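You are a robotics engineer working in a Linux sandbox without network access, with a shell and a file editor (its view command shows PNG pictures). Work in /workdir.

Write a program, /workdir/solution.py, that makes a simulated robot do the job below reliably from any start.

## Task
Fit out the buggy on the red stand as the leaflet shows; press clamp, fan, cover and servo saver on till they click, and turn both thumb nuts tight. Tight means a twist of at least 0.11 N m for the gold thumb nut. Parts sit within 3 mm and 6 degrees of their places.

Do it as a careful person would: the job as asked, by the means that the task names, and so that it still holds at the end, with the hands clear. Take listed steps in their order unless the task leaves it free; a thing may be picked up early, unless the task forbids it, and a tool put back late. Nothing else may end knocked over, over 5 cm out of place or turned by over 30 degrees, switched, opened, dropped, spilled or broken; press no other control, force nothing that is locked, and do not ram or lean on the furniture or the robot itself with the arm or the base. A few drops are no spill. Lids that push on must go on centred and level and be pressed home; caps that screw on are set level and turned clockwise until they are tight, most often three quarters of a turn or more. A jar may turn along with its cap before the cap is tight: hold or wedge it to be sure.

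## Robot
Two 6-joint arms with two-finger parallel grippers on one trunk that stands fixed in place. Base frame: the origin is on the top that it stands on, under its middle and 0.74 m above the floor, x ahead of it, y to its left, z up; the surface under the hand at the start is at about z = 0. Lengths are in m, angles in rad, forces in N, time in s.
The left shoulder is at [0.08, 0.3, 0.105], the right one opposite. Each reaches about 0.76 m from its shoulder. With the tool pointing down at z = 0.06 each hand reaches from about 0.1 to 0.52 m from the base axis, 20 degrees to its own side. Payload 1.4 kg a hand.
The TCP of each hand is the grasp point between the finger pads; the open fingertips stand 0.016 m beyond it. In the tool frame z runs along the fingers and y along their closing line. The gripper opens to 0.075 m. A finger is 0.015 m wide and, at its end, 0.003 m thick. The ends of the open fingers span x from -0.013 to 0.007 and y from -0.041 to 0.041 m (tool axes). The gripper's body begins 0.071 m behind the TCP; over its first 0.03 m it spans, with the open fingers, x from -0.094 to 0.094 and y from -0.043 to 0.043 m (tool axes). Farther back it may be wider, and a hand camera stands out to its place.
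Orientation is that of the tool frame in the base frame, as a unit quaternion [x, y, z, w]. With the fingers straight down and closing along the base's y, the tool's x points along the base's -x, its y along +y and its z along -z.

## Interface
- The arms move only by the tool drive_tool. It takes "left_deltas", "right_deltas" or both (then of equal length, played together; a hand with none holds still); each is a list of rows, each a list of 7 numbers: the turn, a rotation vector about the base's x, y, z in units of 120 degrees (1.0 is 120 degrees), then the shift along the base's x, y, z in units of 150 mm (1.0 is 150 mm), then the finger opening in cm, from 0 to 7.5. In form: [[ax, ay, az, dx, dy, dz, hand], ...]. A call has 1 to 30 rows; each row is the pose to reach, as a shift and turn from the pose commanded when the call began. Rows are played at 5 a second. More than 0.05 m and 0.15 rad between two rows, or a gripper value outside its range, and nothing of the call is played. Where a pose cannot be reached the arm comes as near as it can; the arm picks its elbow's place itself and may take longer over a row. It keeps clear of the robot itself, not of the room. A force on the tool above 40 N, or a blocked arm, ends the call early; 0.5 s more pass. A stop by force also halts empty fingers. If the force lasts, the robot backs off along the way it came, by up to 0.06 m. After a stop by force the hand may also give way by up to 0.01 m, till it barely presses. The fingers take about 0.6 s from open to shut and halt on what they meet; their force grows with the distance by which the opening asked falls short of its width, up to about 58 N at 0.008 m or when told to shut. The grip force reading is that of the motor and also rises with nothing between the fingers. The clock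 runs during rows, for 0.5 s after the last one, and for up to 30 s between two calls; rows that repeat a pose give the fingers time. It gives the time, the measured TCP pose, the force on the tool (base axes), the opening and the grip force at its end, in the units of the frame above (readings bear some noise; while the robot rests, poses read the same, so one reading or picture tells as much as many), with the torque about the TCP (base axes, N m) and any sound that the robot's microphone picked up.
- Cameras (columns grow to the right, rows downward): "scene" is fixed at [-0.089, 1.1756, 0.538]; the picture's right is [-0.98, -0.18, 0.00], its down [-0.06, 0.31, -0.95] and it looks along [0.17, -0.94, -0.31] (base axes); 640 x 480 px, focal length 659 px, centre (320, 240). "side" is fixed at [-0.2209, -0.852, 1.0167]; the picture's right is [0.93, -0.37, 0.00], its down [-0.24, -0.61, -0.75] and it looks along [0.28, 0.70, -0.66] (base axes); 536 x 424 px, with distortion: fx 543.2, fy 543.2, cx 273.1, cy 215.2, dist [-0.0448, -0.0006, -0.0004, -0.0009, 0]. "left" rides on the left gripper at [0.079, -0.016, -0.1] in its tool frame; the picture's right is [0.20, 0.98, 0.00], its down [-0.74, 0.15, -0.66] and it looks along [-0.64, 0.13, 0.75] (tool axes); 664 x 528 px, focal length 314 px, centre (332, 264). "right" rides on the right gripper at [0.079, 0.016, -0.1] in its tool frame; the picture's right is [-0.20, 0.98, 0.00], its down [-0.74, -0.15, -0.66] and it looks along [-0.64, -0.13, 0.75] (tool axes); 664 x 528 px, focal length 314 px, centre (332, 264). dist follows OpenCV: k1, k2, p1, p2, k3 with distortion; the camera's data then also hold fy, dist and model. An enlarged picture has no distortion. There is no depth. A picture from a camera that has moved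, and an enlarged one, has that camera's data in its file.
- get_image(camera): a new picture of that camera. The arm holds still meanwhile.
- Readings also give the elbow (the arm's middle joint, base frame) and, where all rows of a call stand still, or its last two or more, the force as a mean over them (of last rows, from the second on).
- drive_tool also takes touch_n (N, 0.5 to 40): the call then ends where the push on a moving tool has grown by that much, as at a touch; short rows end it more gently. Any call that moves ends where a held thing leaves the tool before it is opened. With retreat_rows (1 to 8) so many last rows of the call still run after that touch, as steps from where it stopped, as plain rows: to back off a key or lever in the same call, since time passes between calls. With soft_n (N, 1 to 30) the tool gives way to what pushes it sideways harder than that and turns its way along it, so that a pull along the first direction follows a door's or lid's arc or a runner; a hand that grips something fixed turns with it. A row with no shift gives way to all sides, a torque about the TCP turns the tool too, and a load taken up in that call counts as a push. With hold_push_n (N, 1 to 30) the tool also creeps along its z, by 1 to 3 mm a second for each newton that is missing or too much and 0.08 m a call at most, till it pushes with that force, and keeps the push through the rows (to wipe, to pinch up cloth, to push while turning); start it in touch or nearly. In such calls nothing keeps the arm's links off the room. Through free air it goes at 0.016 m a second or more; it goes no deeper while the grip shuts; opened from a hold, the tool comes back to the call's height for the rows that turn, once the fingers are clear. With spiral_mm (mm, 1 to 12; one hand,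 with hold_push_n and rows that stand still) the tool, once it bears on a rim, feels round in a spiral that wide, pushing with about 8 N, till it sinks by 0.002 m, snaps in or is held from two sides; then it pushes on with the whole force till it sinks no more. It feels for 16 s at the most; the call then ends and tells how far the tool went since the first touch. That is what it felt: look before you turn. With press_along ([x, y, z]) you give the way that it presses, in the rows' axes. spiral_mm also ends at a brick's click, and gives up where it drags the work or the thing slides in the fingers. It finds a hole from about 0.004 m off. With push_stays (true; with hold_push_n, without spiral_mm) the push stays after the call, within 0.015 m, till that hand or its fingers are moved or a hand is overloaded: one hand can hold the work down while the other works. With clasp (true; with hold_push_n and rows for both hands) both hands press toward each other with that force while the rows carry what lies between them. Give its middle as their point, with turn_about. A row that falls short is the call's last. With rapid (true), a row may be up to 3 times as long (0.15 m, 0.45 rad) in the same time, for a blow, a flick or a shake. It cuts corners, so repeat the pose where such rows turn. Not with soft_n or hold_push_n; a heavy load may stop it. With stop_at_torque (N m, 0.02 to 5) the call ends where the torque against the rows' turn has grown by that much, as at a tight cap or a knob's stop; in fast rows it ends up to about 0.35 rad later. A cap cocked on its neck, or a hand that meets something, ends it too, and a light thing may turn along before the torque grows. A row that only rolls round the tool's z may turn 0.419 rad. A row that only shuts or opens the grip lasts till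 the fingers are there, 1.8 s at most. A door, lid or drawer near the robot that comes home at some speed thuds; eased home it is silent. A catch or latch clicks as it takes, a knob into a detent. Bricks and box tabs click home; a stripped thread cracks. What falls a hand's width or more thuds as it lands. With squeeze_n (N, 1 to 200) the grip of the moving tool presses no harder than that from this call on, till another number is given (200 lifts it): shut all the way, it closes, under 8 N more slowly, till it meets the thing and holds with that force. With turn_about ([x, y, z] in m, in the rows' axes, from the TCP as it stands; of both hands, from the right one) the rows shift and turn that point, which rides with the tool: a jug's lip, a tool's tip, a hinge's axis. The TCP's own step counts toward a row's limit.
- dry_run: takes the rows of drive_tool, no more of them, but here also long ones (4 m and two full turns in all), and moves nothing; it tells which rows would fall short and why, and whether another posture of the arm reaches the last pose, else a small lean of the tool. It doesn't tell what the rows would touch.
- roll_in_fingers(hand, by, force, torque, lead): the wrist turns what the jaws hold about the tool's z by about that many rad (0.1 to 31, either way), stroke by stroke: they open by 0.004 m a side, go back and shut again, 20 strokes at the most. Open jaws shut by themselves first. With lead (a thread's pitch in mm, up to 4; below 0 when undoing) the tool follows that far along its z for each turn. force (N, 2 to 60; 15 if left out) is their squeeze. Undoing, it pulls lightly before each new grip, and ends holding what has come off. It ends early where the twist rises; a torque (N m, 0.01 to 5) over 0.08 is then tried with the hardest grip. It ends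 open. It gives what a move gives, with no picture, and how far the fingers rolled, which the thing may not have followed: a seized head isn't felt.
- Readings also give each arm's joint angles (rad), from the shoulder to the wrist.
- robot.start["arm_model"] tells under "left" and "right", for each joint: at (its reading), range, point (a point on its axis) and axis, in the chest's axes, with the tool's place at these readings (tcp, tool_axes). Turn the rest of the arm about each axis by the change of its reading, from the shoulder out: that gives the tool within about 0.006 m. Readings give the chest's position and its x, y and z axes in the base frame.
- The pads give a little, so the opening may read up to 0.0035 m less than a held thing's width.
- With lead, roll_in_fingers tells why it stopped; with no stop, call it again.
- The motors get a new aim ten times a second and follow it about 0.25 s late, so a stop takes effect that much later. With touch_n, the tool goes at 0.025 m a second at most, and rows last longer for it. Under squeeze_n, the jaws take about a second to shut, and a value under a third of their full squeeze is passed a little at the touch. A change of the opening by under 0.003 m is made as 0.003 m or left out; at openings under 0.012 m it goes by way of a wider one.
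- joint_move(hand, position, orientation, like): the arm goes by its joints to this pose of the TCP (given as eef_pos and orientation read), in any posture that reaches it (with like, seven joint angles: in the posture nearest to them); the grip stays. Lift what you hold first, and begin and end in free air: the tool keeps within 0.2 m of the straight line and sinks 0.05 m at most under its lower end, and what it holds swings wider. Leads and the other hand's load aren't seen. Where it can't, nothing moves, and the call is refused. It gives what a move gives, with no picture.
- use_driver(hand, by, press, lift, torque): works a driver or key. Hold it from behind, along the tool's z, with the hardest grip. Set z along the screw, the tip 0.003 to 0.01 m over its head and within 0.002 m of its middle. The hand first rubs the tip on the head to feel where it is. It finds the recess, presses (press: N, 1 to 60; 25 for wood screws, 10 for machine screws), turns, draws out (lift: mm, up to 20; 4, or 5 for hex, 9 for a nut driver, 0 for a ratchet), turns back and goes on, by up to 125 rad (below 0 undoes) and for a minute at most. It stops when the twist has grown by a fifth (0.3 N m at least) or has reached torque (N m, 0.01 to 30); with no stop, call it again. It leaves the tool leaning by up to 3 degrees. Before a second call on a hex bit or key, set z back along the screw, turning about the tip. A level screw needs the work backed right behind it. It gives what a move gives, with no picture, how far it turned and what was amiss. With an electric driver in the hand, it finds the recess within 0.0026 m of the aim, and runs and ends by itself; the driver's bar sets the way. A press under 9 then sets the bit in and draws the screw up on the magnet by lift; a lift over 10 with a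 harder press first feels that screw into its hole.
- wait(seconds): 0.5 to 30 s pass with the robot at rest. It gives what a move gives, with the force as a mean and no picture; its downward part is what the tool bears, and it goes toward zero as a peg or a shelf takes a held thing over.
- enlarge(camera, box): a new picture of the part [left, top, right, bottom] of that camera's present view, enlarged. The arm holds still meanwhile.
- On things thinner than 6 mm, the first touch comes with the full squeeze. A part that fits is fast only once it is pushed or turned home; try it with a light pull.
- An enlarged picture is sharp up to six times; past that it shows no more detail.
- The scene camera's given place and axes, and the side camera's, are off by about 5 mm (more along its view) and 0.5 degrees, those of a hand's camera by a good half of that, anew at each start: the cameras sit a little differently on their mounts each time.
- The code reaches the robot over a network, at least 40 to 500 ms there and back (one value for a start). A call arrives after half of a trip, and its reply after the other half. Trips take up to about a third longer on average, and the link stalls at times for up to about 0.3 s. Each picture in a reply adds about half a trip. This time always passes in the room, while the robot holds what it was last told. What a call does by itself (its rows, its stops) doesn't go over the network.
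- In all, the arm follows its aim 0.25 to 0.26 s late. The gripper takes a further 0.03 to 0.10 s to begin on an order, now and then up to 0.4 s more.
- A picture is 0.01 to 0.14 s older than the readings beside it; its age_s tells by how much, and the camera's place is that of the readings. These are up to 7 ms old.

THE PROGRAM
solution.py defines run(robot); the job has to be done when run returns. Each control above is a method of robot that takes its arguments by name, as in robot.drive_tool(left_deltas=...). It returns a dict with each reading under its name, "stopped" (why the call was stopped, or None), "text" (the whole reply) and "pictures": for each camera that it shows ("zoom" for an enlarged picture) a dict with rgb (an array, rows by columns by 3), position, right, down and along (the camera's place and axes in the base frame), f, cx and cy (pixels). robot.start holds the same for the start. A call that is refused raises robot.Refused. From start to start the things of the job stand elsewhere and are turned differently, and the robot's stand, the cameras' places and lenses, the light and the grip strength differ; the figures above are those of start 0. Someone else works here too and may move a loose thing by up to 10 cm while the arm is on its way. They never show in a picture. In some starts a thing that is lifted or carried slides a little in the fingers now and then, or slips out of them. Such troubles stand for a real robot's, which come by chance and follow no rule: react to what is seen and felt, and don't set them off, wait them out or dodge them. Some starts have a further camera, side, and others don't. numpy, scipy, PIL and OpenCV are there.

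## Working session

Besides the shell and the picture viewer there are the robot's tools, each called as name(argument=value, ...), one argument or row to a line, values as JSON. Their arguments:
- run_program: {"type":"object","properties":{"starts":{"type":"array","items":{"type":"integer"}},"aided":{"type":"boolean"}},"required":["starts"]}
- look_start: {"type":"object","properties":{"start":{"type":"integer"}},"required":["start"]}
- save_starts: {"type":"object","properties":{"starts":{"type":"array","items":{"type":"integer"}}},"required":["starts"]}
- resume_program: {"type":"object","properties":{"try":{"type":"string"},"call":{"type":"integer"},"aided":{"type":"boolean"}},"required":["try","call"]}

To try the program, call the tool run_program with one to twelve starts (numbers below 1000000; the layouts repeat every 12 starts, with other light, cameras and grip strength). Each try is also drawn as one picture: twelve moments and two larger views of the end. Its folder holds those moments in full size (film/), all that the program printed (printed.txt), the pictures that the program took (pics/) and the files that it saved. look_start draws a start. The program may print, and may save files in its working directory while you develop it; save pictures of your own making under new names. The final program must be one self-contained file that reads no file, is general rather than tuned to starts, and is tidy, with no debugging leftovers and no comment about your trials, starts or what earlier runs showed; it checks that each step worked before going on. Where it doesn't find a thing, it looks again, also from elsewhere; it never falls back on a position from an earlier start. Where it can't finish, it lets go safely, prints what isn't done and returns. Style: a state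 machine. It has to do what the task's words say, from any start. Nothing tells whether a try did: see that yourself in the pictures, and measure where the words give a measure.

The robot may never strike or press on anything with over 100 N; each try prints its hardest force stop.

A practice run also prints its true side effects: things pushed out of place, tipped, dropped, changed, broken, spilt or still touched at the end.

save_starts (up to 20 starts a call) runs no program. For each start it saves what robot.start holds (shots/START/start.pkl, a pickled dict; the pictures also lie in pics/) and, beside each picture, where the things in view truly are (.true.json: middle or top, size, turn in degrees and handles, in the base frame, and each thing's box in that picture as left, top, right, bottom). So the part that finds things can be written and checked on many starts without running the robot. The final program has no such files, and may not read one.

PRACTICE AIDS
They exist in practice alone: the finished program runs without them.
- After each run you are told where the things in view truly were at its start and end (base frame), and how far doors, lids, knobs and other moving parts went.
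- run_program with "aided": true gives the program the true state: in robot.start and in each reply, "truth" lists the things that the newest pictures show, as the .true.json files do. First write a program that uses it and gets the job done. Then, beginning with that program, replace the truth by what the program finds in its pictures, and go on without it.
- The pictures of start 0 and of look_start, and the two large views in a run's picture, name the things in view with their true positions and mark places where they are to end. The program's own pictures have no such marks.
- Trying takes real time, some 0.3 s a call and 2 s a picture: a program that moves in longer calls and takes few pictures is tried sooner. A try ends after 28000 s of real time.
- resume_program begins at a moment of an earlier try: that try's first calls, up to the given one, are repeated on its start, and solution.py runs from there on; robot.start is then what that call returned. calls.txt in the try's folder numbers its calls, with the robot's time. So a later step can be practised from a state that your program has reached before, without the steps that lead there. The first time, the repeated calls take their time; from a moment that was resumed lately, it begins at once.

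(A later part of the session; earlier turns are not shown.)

```bash
cd /workdir && cat src/s5_planning.py src/s1_geometry.py
```

```text
from s3_models import *  # DEV
from s4_vision import *  # DEV

# ----------------------------------------------------------------------------------------------------------------------
# Room for the arms
# ----------------------------------------------------------------------------------------------------------------------
def distance_to(things, points, reach=FIELD_REACH):
    """Distance of points from the nearest of some (shape, pose) pairs, up to reach."""
    flat_points = points.reshape(-1, 3)
    distance = np.full(len(flat_points), reach)
    low, high = flat_points.min(0) - reach, flat_points.max(0) + reach
    for shape, where in things:
        middle, half = apply(where, shape.middle), np.abs(where[:3, :3]) @ (shape.high - shape.low) / 2
        if (middle + half < low).any() or (middle - half > high).any():
            continue
        near = np.nonzero(np.abs(flat_points[:, 1] - middle[1]) < half[1] + reach)[0]
        near = near[(np.abs(flat_points[near] - middle) < half + reach).all(1)]
        if len(near):
            distance[near] = np.minimum(distance[near], shape.distance(apply(inv(where), flat_points[near])))
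    return distance.reshape(points.shape[:-1])


def placed(frames, spheres):
    """Spheres given in a frame, for each of a stack of such frames."""
    centres = apply(frames, spheres[:, :3])
    return np.concatenate([centres, np.broadcast_to(spheres[:, 3:], centres.shape[:-1] + (1,))], -1)


def sphere_gap(a, b):
    """The least gap between two sets of spheres, for each of a stack."""
    squares = ((a[..., :3] ** 2).sum(-1)[..., :, None] + (b[..., :3] ** 2).sum(-1)[..., None, :]
               - 2 * a[..., :3] @ np.swapaxes(b[..., :3], -1, -2))
    return (np.sqrt(np.maximum(squares, 0)) - a[..., :, None, 3] - b[..., None, :, 3]).min((-1, -2))


def finger_cloud(gap, points=FINGER_POINTS):
    one = points + Y * gap / 2
    return np.vstack([one, one * (1, -1, 1)])


def finger_spheres(gap):
    rows = [((0, 2, 12), (0, 6, -14), 9), ((-14, 4, -2), (-24, 6, -14), 9), ((-4, 10, -28), (-34, 10, -28), 15),
            ((-6, 14, -54), (-80, 14, -60), 20)]
    one = np.vstack([beads(*row) for row in rows]) + (0, gap / 2, 0, 0)
    return np.vstack([one, one * (1, -1, 1, 1)])


def arm_spheres(hand, frames, gap):
    """Spheres round the links, the palm and the fingers."""
    links = [placed(frames[k], spheres) for k, spheres in LINK_SPHERES]
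    return links + [placed(frames[6], palm_spheres(hand)), placed(frames[6], finger_spheres(gap))]


def own_room(hand, q, gap):
    """How far a posture is from those that the robot refuses, as it keeps well off its own body."""
    frames = link_frames(hand, q)
    upper, _, wrist, _, palm, _ = arm_spheres(hand, frames, 0)
    fingers = placed(frames[6], np.pad(finger_cloud(gap, FINGER_EDGES), ((0, 0), (0, 1))))
    spheres = np.concatenate([wrist - (0, 0, 0, 0.012), palm - (0, 0, 0, 0.006), fingers], -2)
    return np.minimum((distance_to(KEEP_OUT, spheres[..., :3]) - spheres[..., 3]).min(-1),
                      sphere_gap(spheres[..., wrist.shape[-2]:, :], upper) - 0.005)


class Space:
    """Tells how much room an arm has in given postures, with its fingers and what they hold."""

    def __init__(self, arm, things, other, gap, load=None):
        self.arm, self.things, self.other, self.gap, self.outline = arm, things, other, gap, FINGER_POINTS
        self.load = None if load is None else np.c_[load, np.zeros(len(load))]

    def room(self, spheres):
        distance = distance_to(self.things, spheres[..., :3])
        distance[distance > 0.99 * FIELD_REACH] = 1
        return (np.minimum(distance, spheres[..., 2]) - spheres[..., 3]).min(-1)

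    def body(self, q):
        """Room round the arm up to the palm; the links are known less well and count as thicker."""
        frames = self.arm.frames(q)
        upper, fore, wrist, neck, palm, fingers = arm_spheres(self.arm.hand, frames, self.gap)
        ahead = ((frames[4] - frames[0])[..., :3, 3] * frames[0][..., :3, 0]).sum(-1)
        links, outer = np.concatenate([fore, wrist, neck], -2), np.concatenate([palm, fingers], -2)
        gaps = [self.room(palm), self.room(links) - 0.006, self.room(upper[..., 2:, :]) - 0.006,
                2 * own_room(self.arm.hand, q, self.gap), sphere_gap(outer, upper), sphere_gap(outer, fore) - 0.004,
                sphere_gap(np.concatenate([upper, links, outer], -2), self.other) - 0.02, ahead - 0.03]
        return np.min(gaps, 0)

    def fingers(self, tools, gap=None, things=None):
        """Room round the fingers themselves, the table left aside."""
        cloud = finger_cloud(self.gap if gap is None else gap, self.outline)
        return distance_to(self.things if things is None else things, apply(tools, cloud), 0.02).min(-1)

    def all(self, q):
        """Room for travelling."""
        tools = self.arm.tool(q)
        room = np.minimum(self.body(q), self.room(placed(tools, finger_spheres(self.gap))) + 0.003)
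        if self.load is not None:
            load = placed(tools, self.load)
            links = np.concatenate(arm_spheres(self.arm.hand, self.arm.frames(q), 0)[:2], -2)
            room = np.min([room, self.room(load), sphere_gap(load, self.other) - 0.01, sphere_gap(load, links)], 0)
        return room

    def clear_way(self, a, b, ends, margin):
        """Whether the straight way between two postures is free; near the ends of the trip less room will do."""
        q = np.linspace(a, b, int(joint_span(b - a) / 0.012) + 2)
        need = np.min([np.minimum(margin, room - 0.001 + 0.2 * joint_span(q - end)) for end, room in ends], 0)
        return all((self.all(q[k::4]) >= need[k::4]).all() for k in (2, 0, 1, 3) if len(q) > k)

    def route(self, start, goal):
        """Postures that lead from start to goal with as much room as is easily had; None if there is no way."""
        ends = list(zip((start, goal), self.all(np.array([start, goal]))))
        if self.clear_way(start, goal, ends, 0.022):
            return [start, goal]
        for margin, tries in ((0.022, 150), (0.014, 250), (0.008, 800)):
            way = self.joined([self.climbs(q, ends, margin) for q in (start, goal)], ends, margin, tries)
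            if way:
                return self.shortened(way, ends, margin)
        return None

    def climbs(self, q, ends, margin):
        """The ways from a posture straight up to several heights, as far as they are free."""
        ways = [[q]]
        for higher, reach in zip(*self.arm.solve(pose(p=Z * [[0.03], [0.07], [0.12]]) @ self.arm.tool(q))):
            if reach < 0.01 or not self.clear_way(ways[-1][-1], higher, ends, margin):
                break
            ways.append(ways[-1] + [higher])
        return ways

    def joined(self, trees, ends, margin, tries):
        """Grows two trees of ways till they meet."""
        for out, back in sorted(itertools.product(*trees), key=lambda pair: len(pair[0] + pair[1])):
            if self.clear_way(out[-1], back[-1], ends, margin):
                return out + back[::-1]
        (start, _), (goal, _) = ends
        random = np.random.default_rng(tries)
        for count in range(tries):
            grown, other = trees[count % 2], trees[1 - count % 2]
            centre = grown[random.integers(len(grown))][-1] if count % 3 else start + random.random() * (goal - start)
            aim = centre + (0, -0.15, 0, 0, 0, 0) + random.normal(size=6) * random.uniform(0.05, 0.3 + count / 600)
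            aim = np.clip(aim, LOWER + 0.02, UPPER - 0.02)
            branch = min(grown, key=lambda path: joint_span(path[-1] - aim))
            if self.all(aim[None])[0] < margin or not self.clear_way(branch[-1], aim, ends, margin):
                continue
            grown.append(branch + [aim])
            for path in sorted(other, key=lambda path: joint_span(path[-1] - aim))[:2]:
                if self.clear_way(aim, path[-1], ends, margin):
                    way = grown[-1] + path[::-1]
                    return way[::-1] if count % 2 else way
        return None

    def shortened(self, way, ends, margin):
        short = [way[0]]
        while len(way) > 1:
            k = next(k for k in range(len(way) - 1, 0, -1) if k == 1 or self.clear_way(way[0], way[k], ends, margin))
            way = way[k:]
            short.append(way[0])
        return short


def joint_span(change):
    """About how far the hand travels for a change of the joints."""
    return norm(change * (0.45, 0.45, 0.35, 0.27, 0.18, 0.12))
import functools
import itertools
import types

import cv2
import numpy as np
from scipy import ndimage, stats
from scipy.spatial import ConvexHull
from scipy.spatial.transform import Rotation
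from devlog import note, show  # DEV

# ----------------------------------------------------------------------------------------------------------------------
# Poses (4 x 4 matrices; most functions also take stacks of them)
# ----------------------------------------------------------------------------------------------------------------------
MM = 0.001
DEG = np.pi / 180
X, Y, Z = np.eye(3)


def rot(axis, angle):
    """Rotation about the x (0), y (1) or z (2) axis."""
    angle = np.asarray(angle, float)
    i, j = (axis + 1) % 3, (axis + 2) % 3
    r = np.zeros(angle.shape + (3, 3))
    r[..., axis, axis] = 1
    r[..., i, i] = r[..., j, j] = np.cos(angle)
    r[..., j, i] = np.sin(angle)
    r[..., i, j] = -r[..., j, i]
    return r


def pose(r=np.eye(3), p=(0, 0, 0)):
    r, p = np.asarray(r, float), np.asarray(p, float)
    m = np.zeros(np.broadcast_shapes(r.shape[:-2], p.shape[:-1]) + (4, 4))
    m[..., :3, :3], m[..., :3, 3], m[..., 3, 3] = r, p, 1
    return m


def flat(x, y, z=0.0, yaw=0.0):
    return pose(rot(2, yaw), np.stack(np.broadcast_arrays(x, y, z), -1))


def inv(m):
    r = np.swapaxes(m[..., :3, :3], -1, -2)
    return pose(r, -np.einsum('...ij,...j->...i', r, m[..., :3, 3]))


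def apply(m, points):
    points = np.asarray(points)
    if m.ndim == 2:
        return points @ m[:3, :3].T + m[:3, 3]
    return points @ np.swapaxes(m[..., :3, :3], -1, -2) + (m[..., None, :3, 3] if points.ndim > 1 else m[..., :3, 3])


def turn(vector):
    return Rotation.from_rotvec(np.array(vector, float)).as_matrix()


def turn_of(r):
    return Rotation.from_matrix(r).as_rotvec()


def nudge(step):
    """The pose of a small step: three shifts, then a rotation vector."""
    return pose(turn(step[3:]), step[:3])


def step_of(m):
    return np.concatenate([m[..., :3, 3], turn_of(m[..., :3, :3])], -1)


def covariance_in(frame, spread):
    """The covariance of a step whose spread is given in another frame, which has this pose."""
    r = frame[:3, :3]
    change = np.block([[r, np.cross(frame[:3, 3], r.T).T], [0 * r, r]]) * spread
    return change @ change.T


def shifted(m, shift):
    out = m.copy()
    out[..., :3, 3] += shift
    return out


def between(a, b, t):
    """Poses on the straight way from a (t = 0) to b (t = 1)."""
    t = np.asarray(t, float)[..., None]
    return pose(turn(t * turn_of(b[:3, :3] @ a[:3, :3].T)) @ a[:3, :3], a[:3, 3] + t * (b[:3, 3] - a[:3, 3]))


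def apart(a, b):
    """Distance and angle between two poses."""
    step = step_of(inv(a) @ b)
    return norm(step[..., :3]), norm(step[..., 3:])


def norm(v):
    return np.linalg.norm(v, axis=-1)


def unit(v):
    v = np.asarray(v, float)
    return v / np.maximum(norm(v), 1e-12)[..., None]


def yaw_of(m):
    return np.arctan2(m[..., 1, 0], m[..., 0, 0])


def wrap(angle, period=2 * np.pi):
    return (angle + period / 2) % period - period / 2


def squared_up(r):
    u, _, v = np.linalg.svd(r)
    return u @ v


# ----------------------------------------------------------------------------------------------------------------------
# Arm kinematics. Joints: base turn, shoulder, elbow, wrist pitch, wrist swing, wrist roll; the same signs on both arms.
# ----------------------------------------------------------------------------------------------------------------------
HANDS = ('left', 'right')
SIDE = {'left': 1, 'right': -1}
JOINT_AXES = (2, 1, 1, 1, 0, 2)
JOINT_OFFSETS = ((0, 0, 0), (0.02, 0, 0), (0, 0, 0.264), (-0.06, 0, 0.245), (0, 0, 0.074), (0, 0, 0))
TCP_OFFSET = np.array([0.044, 0, 0.1663])
LOWER = np.array([-2.58, -1.536, 0.035, -1.536, -1.536, -2.059])
UPPER = np.array([2.58, 2.059, 3.054, 1.536, 1.536, 2.059])
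DOWN = np.diag([-1.0, 1.0, -1.0])


def arm_base(hand):
    return np.array([0.06, 0.3 * SIDE[hand], 0.105])


def link_frames(hand, q):
    """The frames behind the six joints, then that of the tool."""
    q = np.asarray(q, float)
    frames = [pose(p=arm_base(hand))]
    for i, (axis, offset) in enumerate(zip(JOINT_AXES, JOINT_OFFSETS)):
        frames.append(frames[-1] @ pose(rot(axis, q[..., i]), offset))
    return frames[1:] + [frames[-1] @ pose(p=TCP_OFFSET)]


def forward(hand, q):
    return link_frames(hand, q)[-1]


def jacobian(hand, q):
    frames = link_frames(hand, q)
    axes = np.stack([f[..., :3, a] for f, a in zip(frames, JOINT_AXES)], -2)
    levers = np.stack([frames[-1][..., :3, 3] - f[..., :3, 3] for f in frames[:6]], -2)
    return np.swapaxes(np.concatenate([np.cross(axes, levers), axes], -1), -1, -2)


def inverse(hand, tool):
    """Joint angles (elbow up) for a tool pose, and how far they keep from the ends of their ranges (< 0: out of reach)."""
    r = tool[..., :3, :3]
    wrist = tool[..., :3, 3] - r @ TCP_OFFSET - arm_base(hand)
    yaw = np.arctan2(wrist[..., 1], wrist[..., 0])
    local = rot(2, -yaw) @ r
    swing = -np.arcsin(np.clip(local[..., 1, 2], -1, 1))
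    pitch = np.arctan2(local[..., 0, 2], local[..., 2, 2]) % (2 * np.pi)
    roll = np.arctan2(local[..., 1, 0], local[..., 1, 1])
    out = np.hypot(wrist[..., 0], wrist[..., 1]) - 0.02 - 0.074 * np.sin(pitch)
    up = wrist[..., 2] - 0.074 * np.cos(pitch)
    upper, fore = 0.264, np.hypot(0.245, 0.06)
    cosine = (out ** 2 + up ** 2 - upper ** 2 - fore ** 2) / (2 * upper * fore)
    bend = np.arccos(np.clip(cosine, -1, 1))
    shoulder = np.arctan2(out, up) - np.arctan2(fore * np.sin(bend), upper + fore * np.cos(bend))
    elbow = bend + np.arctan2(0.06, 0.245)
    q = np.stack([yaw, shoulder, elbow, pitch - shoulder - elbow, swing, roll], -1)
    return q, np.minimum(np.minimum(q - LOWER, UPPER - q).min(-1), 2 * (0.97 - cosine))


def camera_mount(hand):
    s = SIDE[hand]
    axes = np.array([[0.203 * s, 0.9792, 0], [-0.7385, 0.1531 * s, -0.6566], [-0.643, 0.1333 * s, 0.7542]])
    return pose(squared_up(axes.T), (0.0787, -0.0165 * s, -0.1001))
```

```bash
cd /workdir && python - <<'E'
import pstats
p=pstats.Stats('runs/037_start46/prof.bin');p.add('runs/037_start47/prof.bin')
import io,sys
s=io.StringIO();p.stream=s;p.strip_dirs().sort_stats('tottime').print_stats(32);print('\n'.join(l[:130] for l in s.getvalue().split('\n')[4:]))
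s=io.StringIO();p.stream=s;p.sort_stats('cumtime').print_stats('s[0-9]+_',45);print('\n'.join(l[:120] for l in s.getvalue().split('\n')[8:]))
E
```

```text
   Ordered by: internal time
   List reduced from 947 to 32 due to restriction <32>

   ncalls  tottime  percall  cumtime  percall filename:lineno(function)
    10500 1706.071    0.162 1706.071    0.162 {built-in method select.select}
    21883  196.886    0.009  322.177    0.015 s2_shapes.py:120(cast)
 10032549  122.964    0.000  122.964    0.000 {method 'reduce' of 'numpy.ufunc' objects}
   798092   86.689    0.000   86.689    0.000 {built-in method numpy._core._multiarray_umath.c_einsum}
   165623   83.860    0.001  302.703    0.002 s5_planning.py:7(distance_to)
   143232   59.319    0.000   67.359    0.000 s5_planning.py:29(sphere_gap)
  4414112   54.510    0.000   59.794    0.000 s1_geometry.py:48(apply)
   474793   51.908    0.000   51.908    0.000 {built-in method scipy.ndimage._nd_image.geometric_transform}
      189   31.238    0.165   31.238    0.165 {built-in method scipy.ndimage._nd_image.euclidean_feature_transform}
   474524   28.915    0.000  126.760    0.000 s2_shapes.py:70(distance)
  4133050   21.641    0.000   53.045    0.000 s1_geometry.py:32(pose)
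  2912724   20.734    0.000   42.992    0.000 _linalg.py:2623(norm)
     1024   18.799    0.018  102.771    0.100 s4_vision.py:324(best_shift)
  2290398   17.526    0.000   19.729    0.000 s1_geometry.py:20(rot)
   669618   16.962    0.000   16.962    0.000 s4_vision.py:21(project)
   372229   15.746    0.000   69.652    0.000 s1_geometry.py:136(link_frames)
   526552   14.760    0.000   25.235    0.000 function_base.py:26(linspace)
   538783   12.089    0.000   16.616    0.000 _index_tricks_impl.py:344(__getitem__)
   628003   11.162    0.000   11.698    0.000 _methods.py:98(_clip)
  4149473   10.315    0.000   11.215    0.000 _stride_tricks_impl.py:413(_broadcast_shape)
    35521   10.221    0.000   14.030    0.000 s4_vision.py:30(pick)
   161526   10.181    0.000   24.113    0.000 s6_arm.py:48(gravity_torques)
   330744    9.986    0.000   10.409    0.000 s1_geometry.py:55(turn)
    54391    9.634    0.000    9.634    0.000 {method 'argmax' of 'numpy.ndarray' objects}
   687047    9.622    0.000    9.622    0.000 {method 'nonzero' of 'numpy.ndarray' objects}
 20222756    9.040    0.000    9.040    0.000 {built-in method numpy.asarray}
     5481    8.853    0.002  334.607    0.061 s2_shapes.py:178(cast)
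  1220933    8.792    0.000    8.792    0.000 {method 'astype' of 'numpy.ndarray' objects}
   670537    8.709    0.000   12.111    0.000 _stride_tricks_impl.py:340(_broadcast_to)
   764188    8.630    0.000   33.283    0.000 s1_geometry.py:43(inv)
  4133050    8.622    0.000   24.526    0.000 _stride_tricks_impl.py:433(broadcast_shapes)
    10313    8.521    0.001   42.935    0.004 s4_vision.py:35(cover)




   ncalls  tottime  percall  cumtime  percall filename:lineno(function)
        2    0.005    0.003 3001.774 1500.887 s11_job.py:18(run)
     1682    0.071    0.000 1719.941    1.023 s6_arm.py:33(call)
     1217    0.123    0.000 1450.810    1.192 s6_arm.py:166(rows)
     1130    0.197    0.000 1410.447    1.248 s6_arm.py:189(play)
      932    0.180    0.000 1305.129    1.400 s6_arm.py:202(follow)
      210    0.006    0.000  722.070    3.438 s7_grasps.py:59(travel)
      255    0.013    0.000  721.911    2.831 s7_grasps.py:64(move)
       20    0.000    0.000  715.234   35.762 s11_job.py:170(seat)
       20    0.002    0.000  715.233   35.762 s9_handling.py:166(seat)
        7    0.001    0.000  682.815   97.545 s11_job.py:70(search)
      669    0.080    0.000  676.281    1.011 s6_arm.py:211(glide)
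       55    0.009    0.000  625.914   11.380 s10_finder.py:240(inspect)
        7    0.007    0.001  587.420   83.917 s10_finder.py:229(follow_up)
      467    0.013    0.000  536.987    1.150 s9_handling.py:29(carry)
      102    0.010    0.000  490.228    4.806 s10_finder.py:198(visit)
       42    0.005    0.000  399.204    9.505 s11_job.py:135(take)
       42    0.017    0.000  399.199    9.505 s9_handling.py:40(take)
       84    0.001    0.000  370.167    4.407 s9_handling.py:26(go)
     5481    3.975    0.001  345.998    0.063 s4_vision.py:213(__init__)
     1258    0.334    0.000  340.831    0.271 s4_vision.py:283(__init__)
     5481    8.853    0.002  334.607    0.061 s2_shapes.py:178(cast)
    21883  196.886    0.009  322.177    0.015 s2_shapes.py:120(cast)
    22556    1.229    0.000  314.325    0.014 s5_planning.py:92(all)
   165623   83.860    0.001  302.703    0.002 s5_planning.py:7(distance_to)
       44    0.002    0.000  295.427    6.714 s7_grasps.py:395(next_move)
       47    0.019    0.000  278.788    5.932 s10_finder.py:205(explore)
       11    0.006    0.001  269.424   24.493 s11_job.py:108(free)
       11    0.002    0.000  267.258   24.296 s7_grasps.py:516(rake_move)
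  796/548    0.030    0.000  266.462    0.486 s7_grasps.py:226(cheapest)
     1037    0.007    0.000  262.565    0.253 s7_grasps.py:248(hold)
      741    0.003    0.000  262.518    0.354 s7_grasps.py:250(exact)
     1323    0.991    0.001  259.530    0.196 s7_grasps.py:176(way_out)
      266    0.082    0.000  254.271    0.956 s8_sighting.py:88(fit_part)
    27955    2.240    0.000  249.432    0.009 s5_planning.py:76(body)
       20    0.003    0.000  244.567   12.228 s9_handling.py:156(approach)
       55    0.068    0.001  238.445    4.335 s10_finder.py:255(identify)
        7    0.064    0.009  236.792   33.827 s9_handling.py:189(slip_on)
      254    0.018    0.000  230.359    0.907 s6_arm.py:253(look)
      379    0.007    0.000  228.543    0.603 s6_arm.py:248(picture)
       27    0.115    0.004  190.897    7.070 s7_grasps.py:352(staged_move)
      236    0.003    0.000  189.243    0.802 s7_grasps.py:512(work_out)
      236    0.011    0.000  189.240    0.802 s7_grasps.py:473(__init__)
       18    0.000    0.000  187.938   10.441 s11_job.py:140(put_down)
       18    0.003    0.000  187.938   10.441 s9_handling.py:105(put_down)
        2    0.000    0.000  183.681   91.840 s11_job.py:62(survey)
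```

```bash
cd /workdir && sed -n 1,330p src/s7_grasps.py
```

```text
from s6_arm import *  # DEV

# ----------------------------------------------------------------------------------------------------------------------
# What is known of the bench, and the choice of grasps
# ----------------------------------------------------------------------------------------------------------------------
TIP = np.array([0.0005, 0, FINGERTIP])
PARKED = {hand: np.array([0.9 * SIDE[hand], -0.3, 1.2, 1.3, 0, 0]) for hand in HANDS}


class Part:
    def __init__(self, kind, where):
        self.kind, self.where, self.seat = kind, where, None

    @property
    def thing(self):
        return self.kind.shape, self.where

    @property
    def middle(self):
        return apply(self.where, self.kind.shape.middle)


class Bench:
    """The arms and all things round them, in the buggy's frame."""

    def __init__(self, arms):
        self.arms, self.parts, self.buggy, self.table = arms, [], [], None
        self.random = np.random.default_rng(0)

    def fixtures(self):
        feet = [(ARM_FOOT, arm.base @ pose(p=arm_base(hand) * (1, 1, 0))) for hand, arm in self.arms.items()]
        return [*self.buggy, (MAST, self.arms['left'].base), *feet]

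    def things(self, without=None):
        return self.fixtures() + [self.table.clutter] + [part.thing for part in self.parts if part is not without]

    def screens(self, camera, lens, arm=None, q=None):
        """The pixels of a picture that known things take up. A hand's camera is given with its arm and that arm's posture."""
        things = [(shape, inv(camera) @ where) for shape, where in self.fixtures() + [part.thing for part in self.parts]]
        spheres = [arm_spheres(other.hand, other.frames(other.q), OPEN) for other in self.arms.values() if other is not arm]
        if arm:
            spheres.append(arm_spheres(arm.hand, arm.frames(q), 0)[:2])
            things.append((hand_shape(round(arm.gap / MM)), inv(arm.mount)))
        return lens.cover(things, placed(inv(camera), np.vstack(sum(spheres, []))))

    def other(self, arm):
        return next(other for other in self.arms.values() if other is not arm)

    def space(self, arm, gap=0.0):
        other = self.other(arm)
        spheres = np.vstack(arm_spheres(other.hand, other.frames(other.q), OPEN))
        load = apply(arm.held, skin(arm.load.kind)) if arm.load else None
        return Space(arm, self.things(arm.load), spheres, max(gap, arm.gap), load)

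    def park(self, arm):
        if joint_span(arm.q - PARKED[arm.hand]) > 0.04:
            self.move(arm, PARKED[arm.hand])

    def travel(self, arm, q, gap=None):
        """Moves an arm to a posture, once the other one is out of the way."""
        self.park(self.other(arm))
        self.move(arm, q, gap)

    def move(self, arm, q, gap=None):
        way = self.space(arm, gap or 0.0).route(arm.q, q)
        if way is None:
            raise Trouble(f'the {arm.hand} arm has no free way')
        arm.sag = np.zeros(6)
        arm.follow([posture for corner in way[1:-1] for posture in (corner, corner)] + [q], gap)
        if joint_span(arm.q - q) > 0.012:
            note('off after travel', (arm.q - q) * 1000)  # DEV
            arm.relax()
            arm.follow([q])

    def planned_space(self, arm, without):
        """The room that an arm will have once the other one is parked."""
        other = self.other(arm)
        spheres = np.vstack(arm_spheres(other.hand, other.frames(PARKED[other.hand]), OPEN))
        return Space(arm, self.things(without), spheres, OPEN)


@functools.cache
def skin(kind):
    """Points all over a part."""
    points = np.vstack([kind.shape.surface(6 * MM)[0], kind.shape.corners])
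    return points[np.unique(np.rint(points / (4 * MM)), axis=0, return_index=True)[1]]


@functools.cache
def grasps(kind):
    """All ways to hold a kind of part, its symmetry aside: the tool's poses in its frame, the widths, the costs, and the
    further costs of seating it that way."""
    most = 138 if len(kind.rests) > 1 else 48
    tilts = np.arange(-most, most + 1, 6) * DEG
    found = []
    for number, (heading, width, places) in enumerate(kind.grips + kind.pinches):
        firm = number < len(kind.grips)
        for (rank, place), spin in itertools.product(enumerate(places), (0, np.pi) if kind.turns == 1 else (0,)):
            r = rot(2, np.pi / 2 - heading + spin) @ DOWN @ rot(1, tilts)
            cost = 0.25 * (rank > 0) + min((norm(place[:2]) / 0.02) ** 2, 1 + norm(place[:2]) / 0.03) + (not firm)
            found += [(tool, width, cost, 0 if firm else np.inf) for tool in pose(r, place - r @ TIP)]
    if kind is MOTOR:
        rolls = [pose(p=0.018 * Z) @ pose(rot(0, angle * DEG)) @ pose(p=-0.018 * Z) for angle in (-32, -16, 16, 32)]
        found += [(roll @ tool, width, cost + 0.5, 0) for roll in rolls for tool, width, cost, _ in found[::2]]
    return tuple(map(np.array, zip(*found)))


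def shortage(room, enough):
    """A cost that begins where the room is less than enough and grows as it runs out."""
    return np.where(room > 0, 6 * np.maximum(1 - room / enough, 0) ** 2, np.inf)


def lean_costs(tools):
    lean = np.arccos(np.clip(-tools[..., 2, 2], -1, 1))
    return np.where(lean < 75 * DEG, (lean / 0.5) ** 2, np.inf)


def table_costs(hand, tools):
    """The cost of the hand's lean and of its nearness to the table."""
    palm = palm_spheres(hand)
    heights = [tools[..., 2, :3] @ points.T + tools[..., 2, 3:] for points in (palm[:, :3], finger_cloud(0.03)[::2])]
    return (lean_costs(tools) + shortage((heights[0] - palm[:, 3]).min(-1) - 0.002, 0.012)
            + shortage(heights[1].min(-1) - 0.0003, 0.002))


def failure_costs(arm, tools):
    """Poses like those in which something has gone wrong are the last to be tried again."""
    gaps = [apart(failed, tools) for failed in arm.failures]
    return sum(3 * np.exp(-(distance / 0.03) ** 2 - (angle / 0.35) ** 2) for distance, angle in gaps)


def hold_costs(space, tools, widths, seated=False):
    """How hard it is to have the hand in these poses, and by how much each finger can then open."""
    shape = tools.shape[:-2]
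    tools, widths = tools.reshape(-1, 4, 4), np.broadcast_to(widths, shape).ravel()
    q, margin = space.arm.solve(tools)
    costs = shortage(margin - 0.02, 0.12) + lean_costs(tools) * (3 if seated else 1) + failure_costs(space.arm, tools)
    plays, enough = np.zeros(len(tools)), 0.002 if seated else 0.005
    for width in np.unique(widths):
        use = np.nonzero(np.isfinite(costs) & (widths == width))[0]
        if len(use):
            space.gap = min(OPEN, width + 0.012)
            costs[use] += shortage(space.body(q[use]) - 0.002, 0.012)
            costs[use] += shortage(apply(tools[use], finger_cloud(width, FINGER_EDGES))[..., 2].min(-1) - 0.0003, 0.002)
            use = use[np.isfinite(costs[use])]
        if len(use):
            shut, narrow, wide = [space.fingers(tools[use], width + 2 * play) for play in (0, 0.003, 0.007)]
            options = [shortage(np.minimum(shut, narrow) - 0.0005, enough) + 0.7,
                       shortage(np.min([shut, narrow, wide], 0) - 0.0005, enough)]
            costs[use] += np.min(options, 0)
            plays[use] = np.where(options[0] < options[1], 0.003, 0.007)
    return costs.reshape(shape), plays.reshape(shape)


def along(offsets, spacing=0.004):
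    """Points on the way from the origin through some others."""
    ends = [np.zeros(3), *offsets]
    return np.vstack([np.linspace(a, b, int(norm(b - a) / spacing) + 2)[1:] for a, b in zip(ends, ends[1:])])


def ways_out(tool, loaded):
    """Ways on which the hand may leave a pose, as offsets from it, the plainest first."""
    back = -tool[:3, 2]
    level = unit(np.cross(tool[:3, 1], Z))
    level = level if level @ back >= 0 else -level
    for height in (0.045, 0.03, 0.07):
        yield [Z * height]
        if back[2] < 0.99:
            yield [back * height]
    for length in (0.02, 0.04, 0.06, 0.09, 0.13):
        for angle in (0, 25, -25, 50, -50, 75, -75, 110, -110, 180) if loaded else (0, 180):
            slide = rot(2, angle * DEG) @ level * length + Z * 0.003
            yield [Z * 0.003, slide, slide + Z * 0.035]


def way_out(space, tool, gap, load=None, part=None):
    """The best way between a pose and free air, and its cost. The open fingers have to pass the part."""
    space.gap, space.load = gap, None if load is None else np.c_[load, np.zeros(len(load))]
    best = np.inf, None
    for rank, offsets in enumerate(ways_out(tool, load is not None)):
        if 0.04 * rank >= best[0]:
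            break
        tools = pose(tool[:3, :3], tool[:3, 3] + along(offsets))
        q, margin = space.arm.solve(tools)
        if margin.min() < 0.02:
            continue
        cost = 0.04 * rank + shortage(space.all(q[-1:])[0] - 0.006, 0.012)
        rooms = (lambda: space.fingers(tools[1:]).min(),
                 lambda: space.body(q).min() / 2,
                 lambda: distance_to(space.things, apply(tools[1:], load), 0.02).min() + 0.001 if part is None
                 else space.fingers(tools, things=[part]).min() + 0.003)
        for room in rooms:
            if cost < best[0]:
                cost += shortage(room(), 0.005)
        if cost < best[0]:
            best = cost, offsets
    space.load = None
    return best


class Hold:
    """A grasp of a part at one place, with the opening of the fingers and the ways of the open and the loaded hand."""

    def __init__(self, space, kind, index, where, seated=False):
        self.arm, self.index, self.where, self.seated = space.arm, index, where, seated
        self.grasp, self.width, cost, _ = [values[index] for values in grasps(kind)]
        self.tool = shifted(where @ self.grasp, Z * (kind.drop + 0.0015) * seated)
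        room_cost, play = hold_costs(space, self.tool, self.width, seated)
        self.gap, self.cost = min(OPEN, self.width + 2 * play), (cost + room_cost) * (1.5 if seated else 1)
        if np.isfinite(self.cost):
            cost, self.open_way = way_out(space, self.tool, self.gap, part=(kind.shape, where))
            self.cost += cost
        if np.isfinite(self.cost):
            lift = Z * (kind.entry + 0.003) * seated
            cost, way = way_out(space, shifted(self.tool, lift), self.width, apply(inv(self.grasp), skin(kind)))
            self.cost, self.loaded_way = self.cost + cost, way and [lift + offset for offset in way]


def rough_costs(space, kind, places, seated=False):
    """The cost of each grasp (columns) at each place (rows), the ways in and out aside."""
    tools, widths, costs, seating_costs = grasps(kind)
    room_costs = hold_costs(space, shifted(places[:, None] @ tools, Z * (kind.drop + 0.0015) * seated), widths, seated)[0]
    return (room_costs + costs + seating_costs) * 1.5 if seated else room_costs + costs


def cheapest(rough, exact, tries=8):
    """Works out the choices with the least rough costs till none can be better; `exact` gives a cost and a result."""
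    best = np.inf, None
    for count, index in enumerate(np.argsort(rough)[:4 * tries]):
        if rough[index] >= best[0] - 0.3 or count >= tries and best[1] is not None:
            break
        best = min(best, exact(index), key=lambda choice: choice[0])
    return best


class Options:
    """An arm's grasps of a part at one place, rated roughly; they are worked out in full on demand."""

    def __init__(self, space, kind, where, seated=False):
        self.space, self.kind, self.seated, self.holds = space, kind, seated, {}
        self.places = where @ kind.alike
        self.table = rough_costs(space, kind, self.places, seated)
        self.costs = self.table.min(0)

    def work_out(self, index, row):
        return Hold(self.space, self.kind, index, self.places[row], self.seated)

    def hold(self, index):
        """The cost of a grasp, and the grasp."""
        def exact(row):
            hold = self.work_out(index, row)
            return hold.cost, hold

        if index not in self.holds:
            self.holds[index] = cheapest(self.table[:, index], exact, 1)
        return self.holds[index]


NUT_GAP = 0.03


def turning_arc(space, seat):
    """The longest free run of tool poses clockwise round a stud. The hand leans so that the wrist is over the stud."""
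    r, space.gap = DOWN @ rot(1, -14 * DEG), NUT_GAP
    tools = seat @ flat(0, 0, 0.0055, -np.arange(96) * 7.5 * DEG) @ pose(r, -r @ TIP)
    q, margin = space.arm.solve(tools)
    free = (margin > 0.05) & (space.body(q) > 0.005) & (space.fingers(tools) > 0.002)
    runs = ndimage.label(free)[0]
    return tools[free & (runs == np.bincount(runs, free).argmax())]


# ----------------------------------------------------------------------------------------------------------------------
# Moves: straight to the goal, or by way of a free place on the table for another grasp or the other arm
# ----------------------------------------------------------------------------------------------------------------------
STAGING_COST, WORST_HOLD = 2.0, 6.0


def openness_costs(bench, points, without):
    """How hard it is to get at things that lie at these points of the table."""
    room = distance_to(bench.things(without), points[:, None] * (1, 1, 0) + Z * [[0.012], [0.045], [0.09]]).min(1)
    room = np.minimum(room, bench.table.openness(points) + 0.02)
    reach = np.array([norm((points - apply(arm.base, arm_base(hand)))[:, :2]) for hand, arm in bench.arms.items()])
    far = (np.maximum(np.maximum(0.22 - reach, reach - 0.44), 0) / 0.05) ** 2
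    return shortage(room - 0.012, 0.06) + far.min(0)


def table_grid(step):
    x, y = np.meshgrid(np.arange(-0.3, 0.3, step), np.arange(-0.36, 0.36, step))
    return np.c_[x.ravel(), y.ravel(), 0 * x.ravel()]


def free_places(bench, part, away):
    """Poses on the open table, well away from some points, in which a part may be put down, and their costs."""
    points = table_grid(0.025)
    costs = openness_costs(bench, points, part) + norm(points - part.middle)
    costs += sum(shortage(norm((points - point)[:, :2]) - 0.12, 0.08) for point in away)
    chosen = []
    for k in np.argsort(costs)[:np.count_nonzero(costs < costs.min() + 3)]:
        if all(norm(points[k] - points[j]) > 0.04 for j in chosen):
            chosen.append(k)
    yaws = np.arange(18) * 20 * DEG
    places = flat(points[chosen, :1], points[chosen, 1:2], 0, yaws)[:, :, None] @ part.kind.rests
    costs = np.broadcast_to(costs[chosen, None, None], places.shape[:3]).ravel()
    places = places.reshape(-1, 4, 4)
    room = distance_to(bench.things(part), apply(places, skin(part.kind)[::9])).min(-1)
    return places, costs + shortage(room - 0.01, 0.02)


def reach_costs(arm, tools):
    """A quick guess at how awkward tool poses are."""
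    local = inv(arm.base) @ tools
    margin = inverse(arm.hand, local)[1]
    near = norm((local[..., :3, 3] - arm_base(arm.hand))[..., :2]) - 0.12
    return shortage(margin - 0.03, 0.15) + shortage(near, 0.1) + table_costs(arm.hand, tools)


def resting(kind, where):
    """The pose on the table that lies nearest to a given one."""
    rest = kind.rests[np.argmax(kind.rests[:, 2, :3] @ where[2, :3])]
    turned = flat(0, 0, 0, yaw_of(where @ inv(rest))) @ rest
    return shifted(turned, (apply(where, kind.shape.middle) - apply(turned, kind.shape.middle)) * (1, 1, 0))


def release_poses(kind, places, grasp):
    """A part that is turned over is let go on an edge, where it rights itself, so that the hand need not lean so far."""
    if len(kind.rests) == 1:
        return places
    tools = places @ grasp
    lean = np.arctan2(-tools[..., 2, 0], -tools[..., 2, 2])
    tipped = tools @ pose(rot(1, np.sign(lean) * np.clip(np.abs(lean) - 25 * DEG, 0, 18 * DEG))) @ inv(grasp)
```

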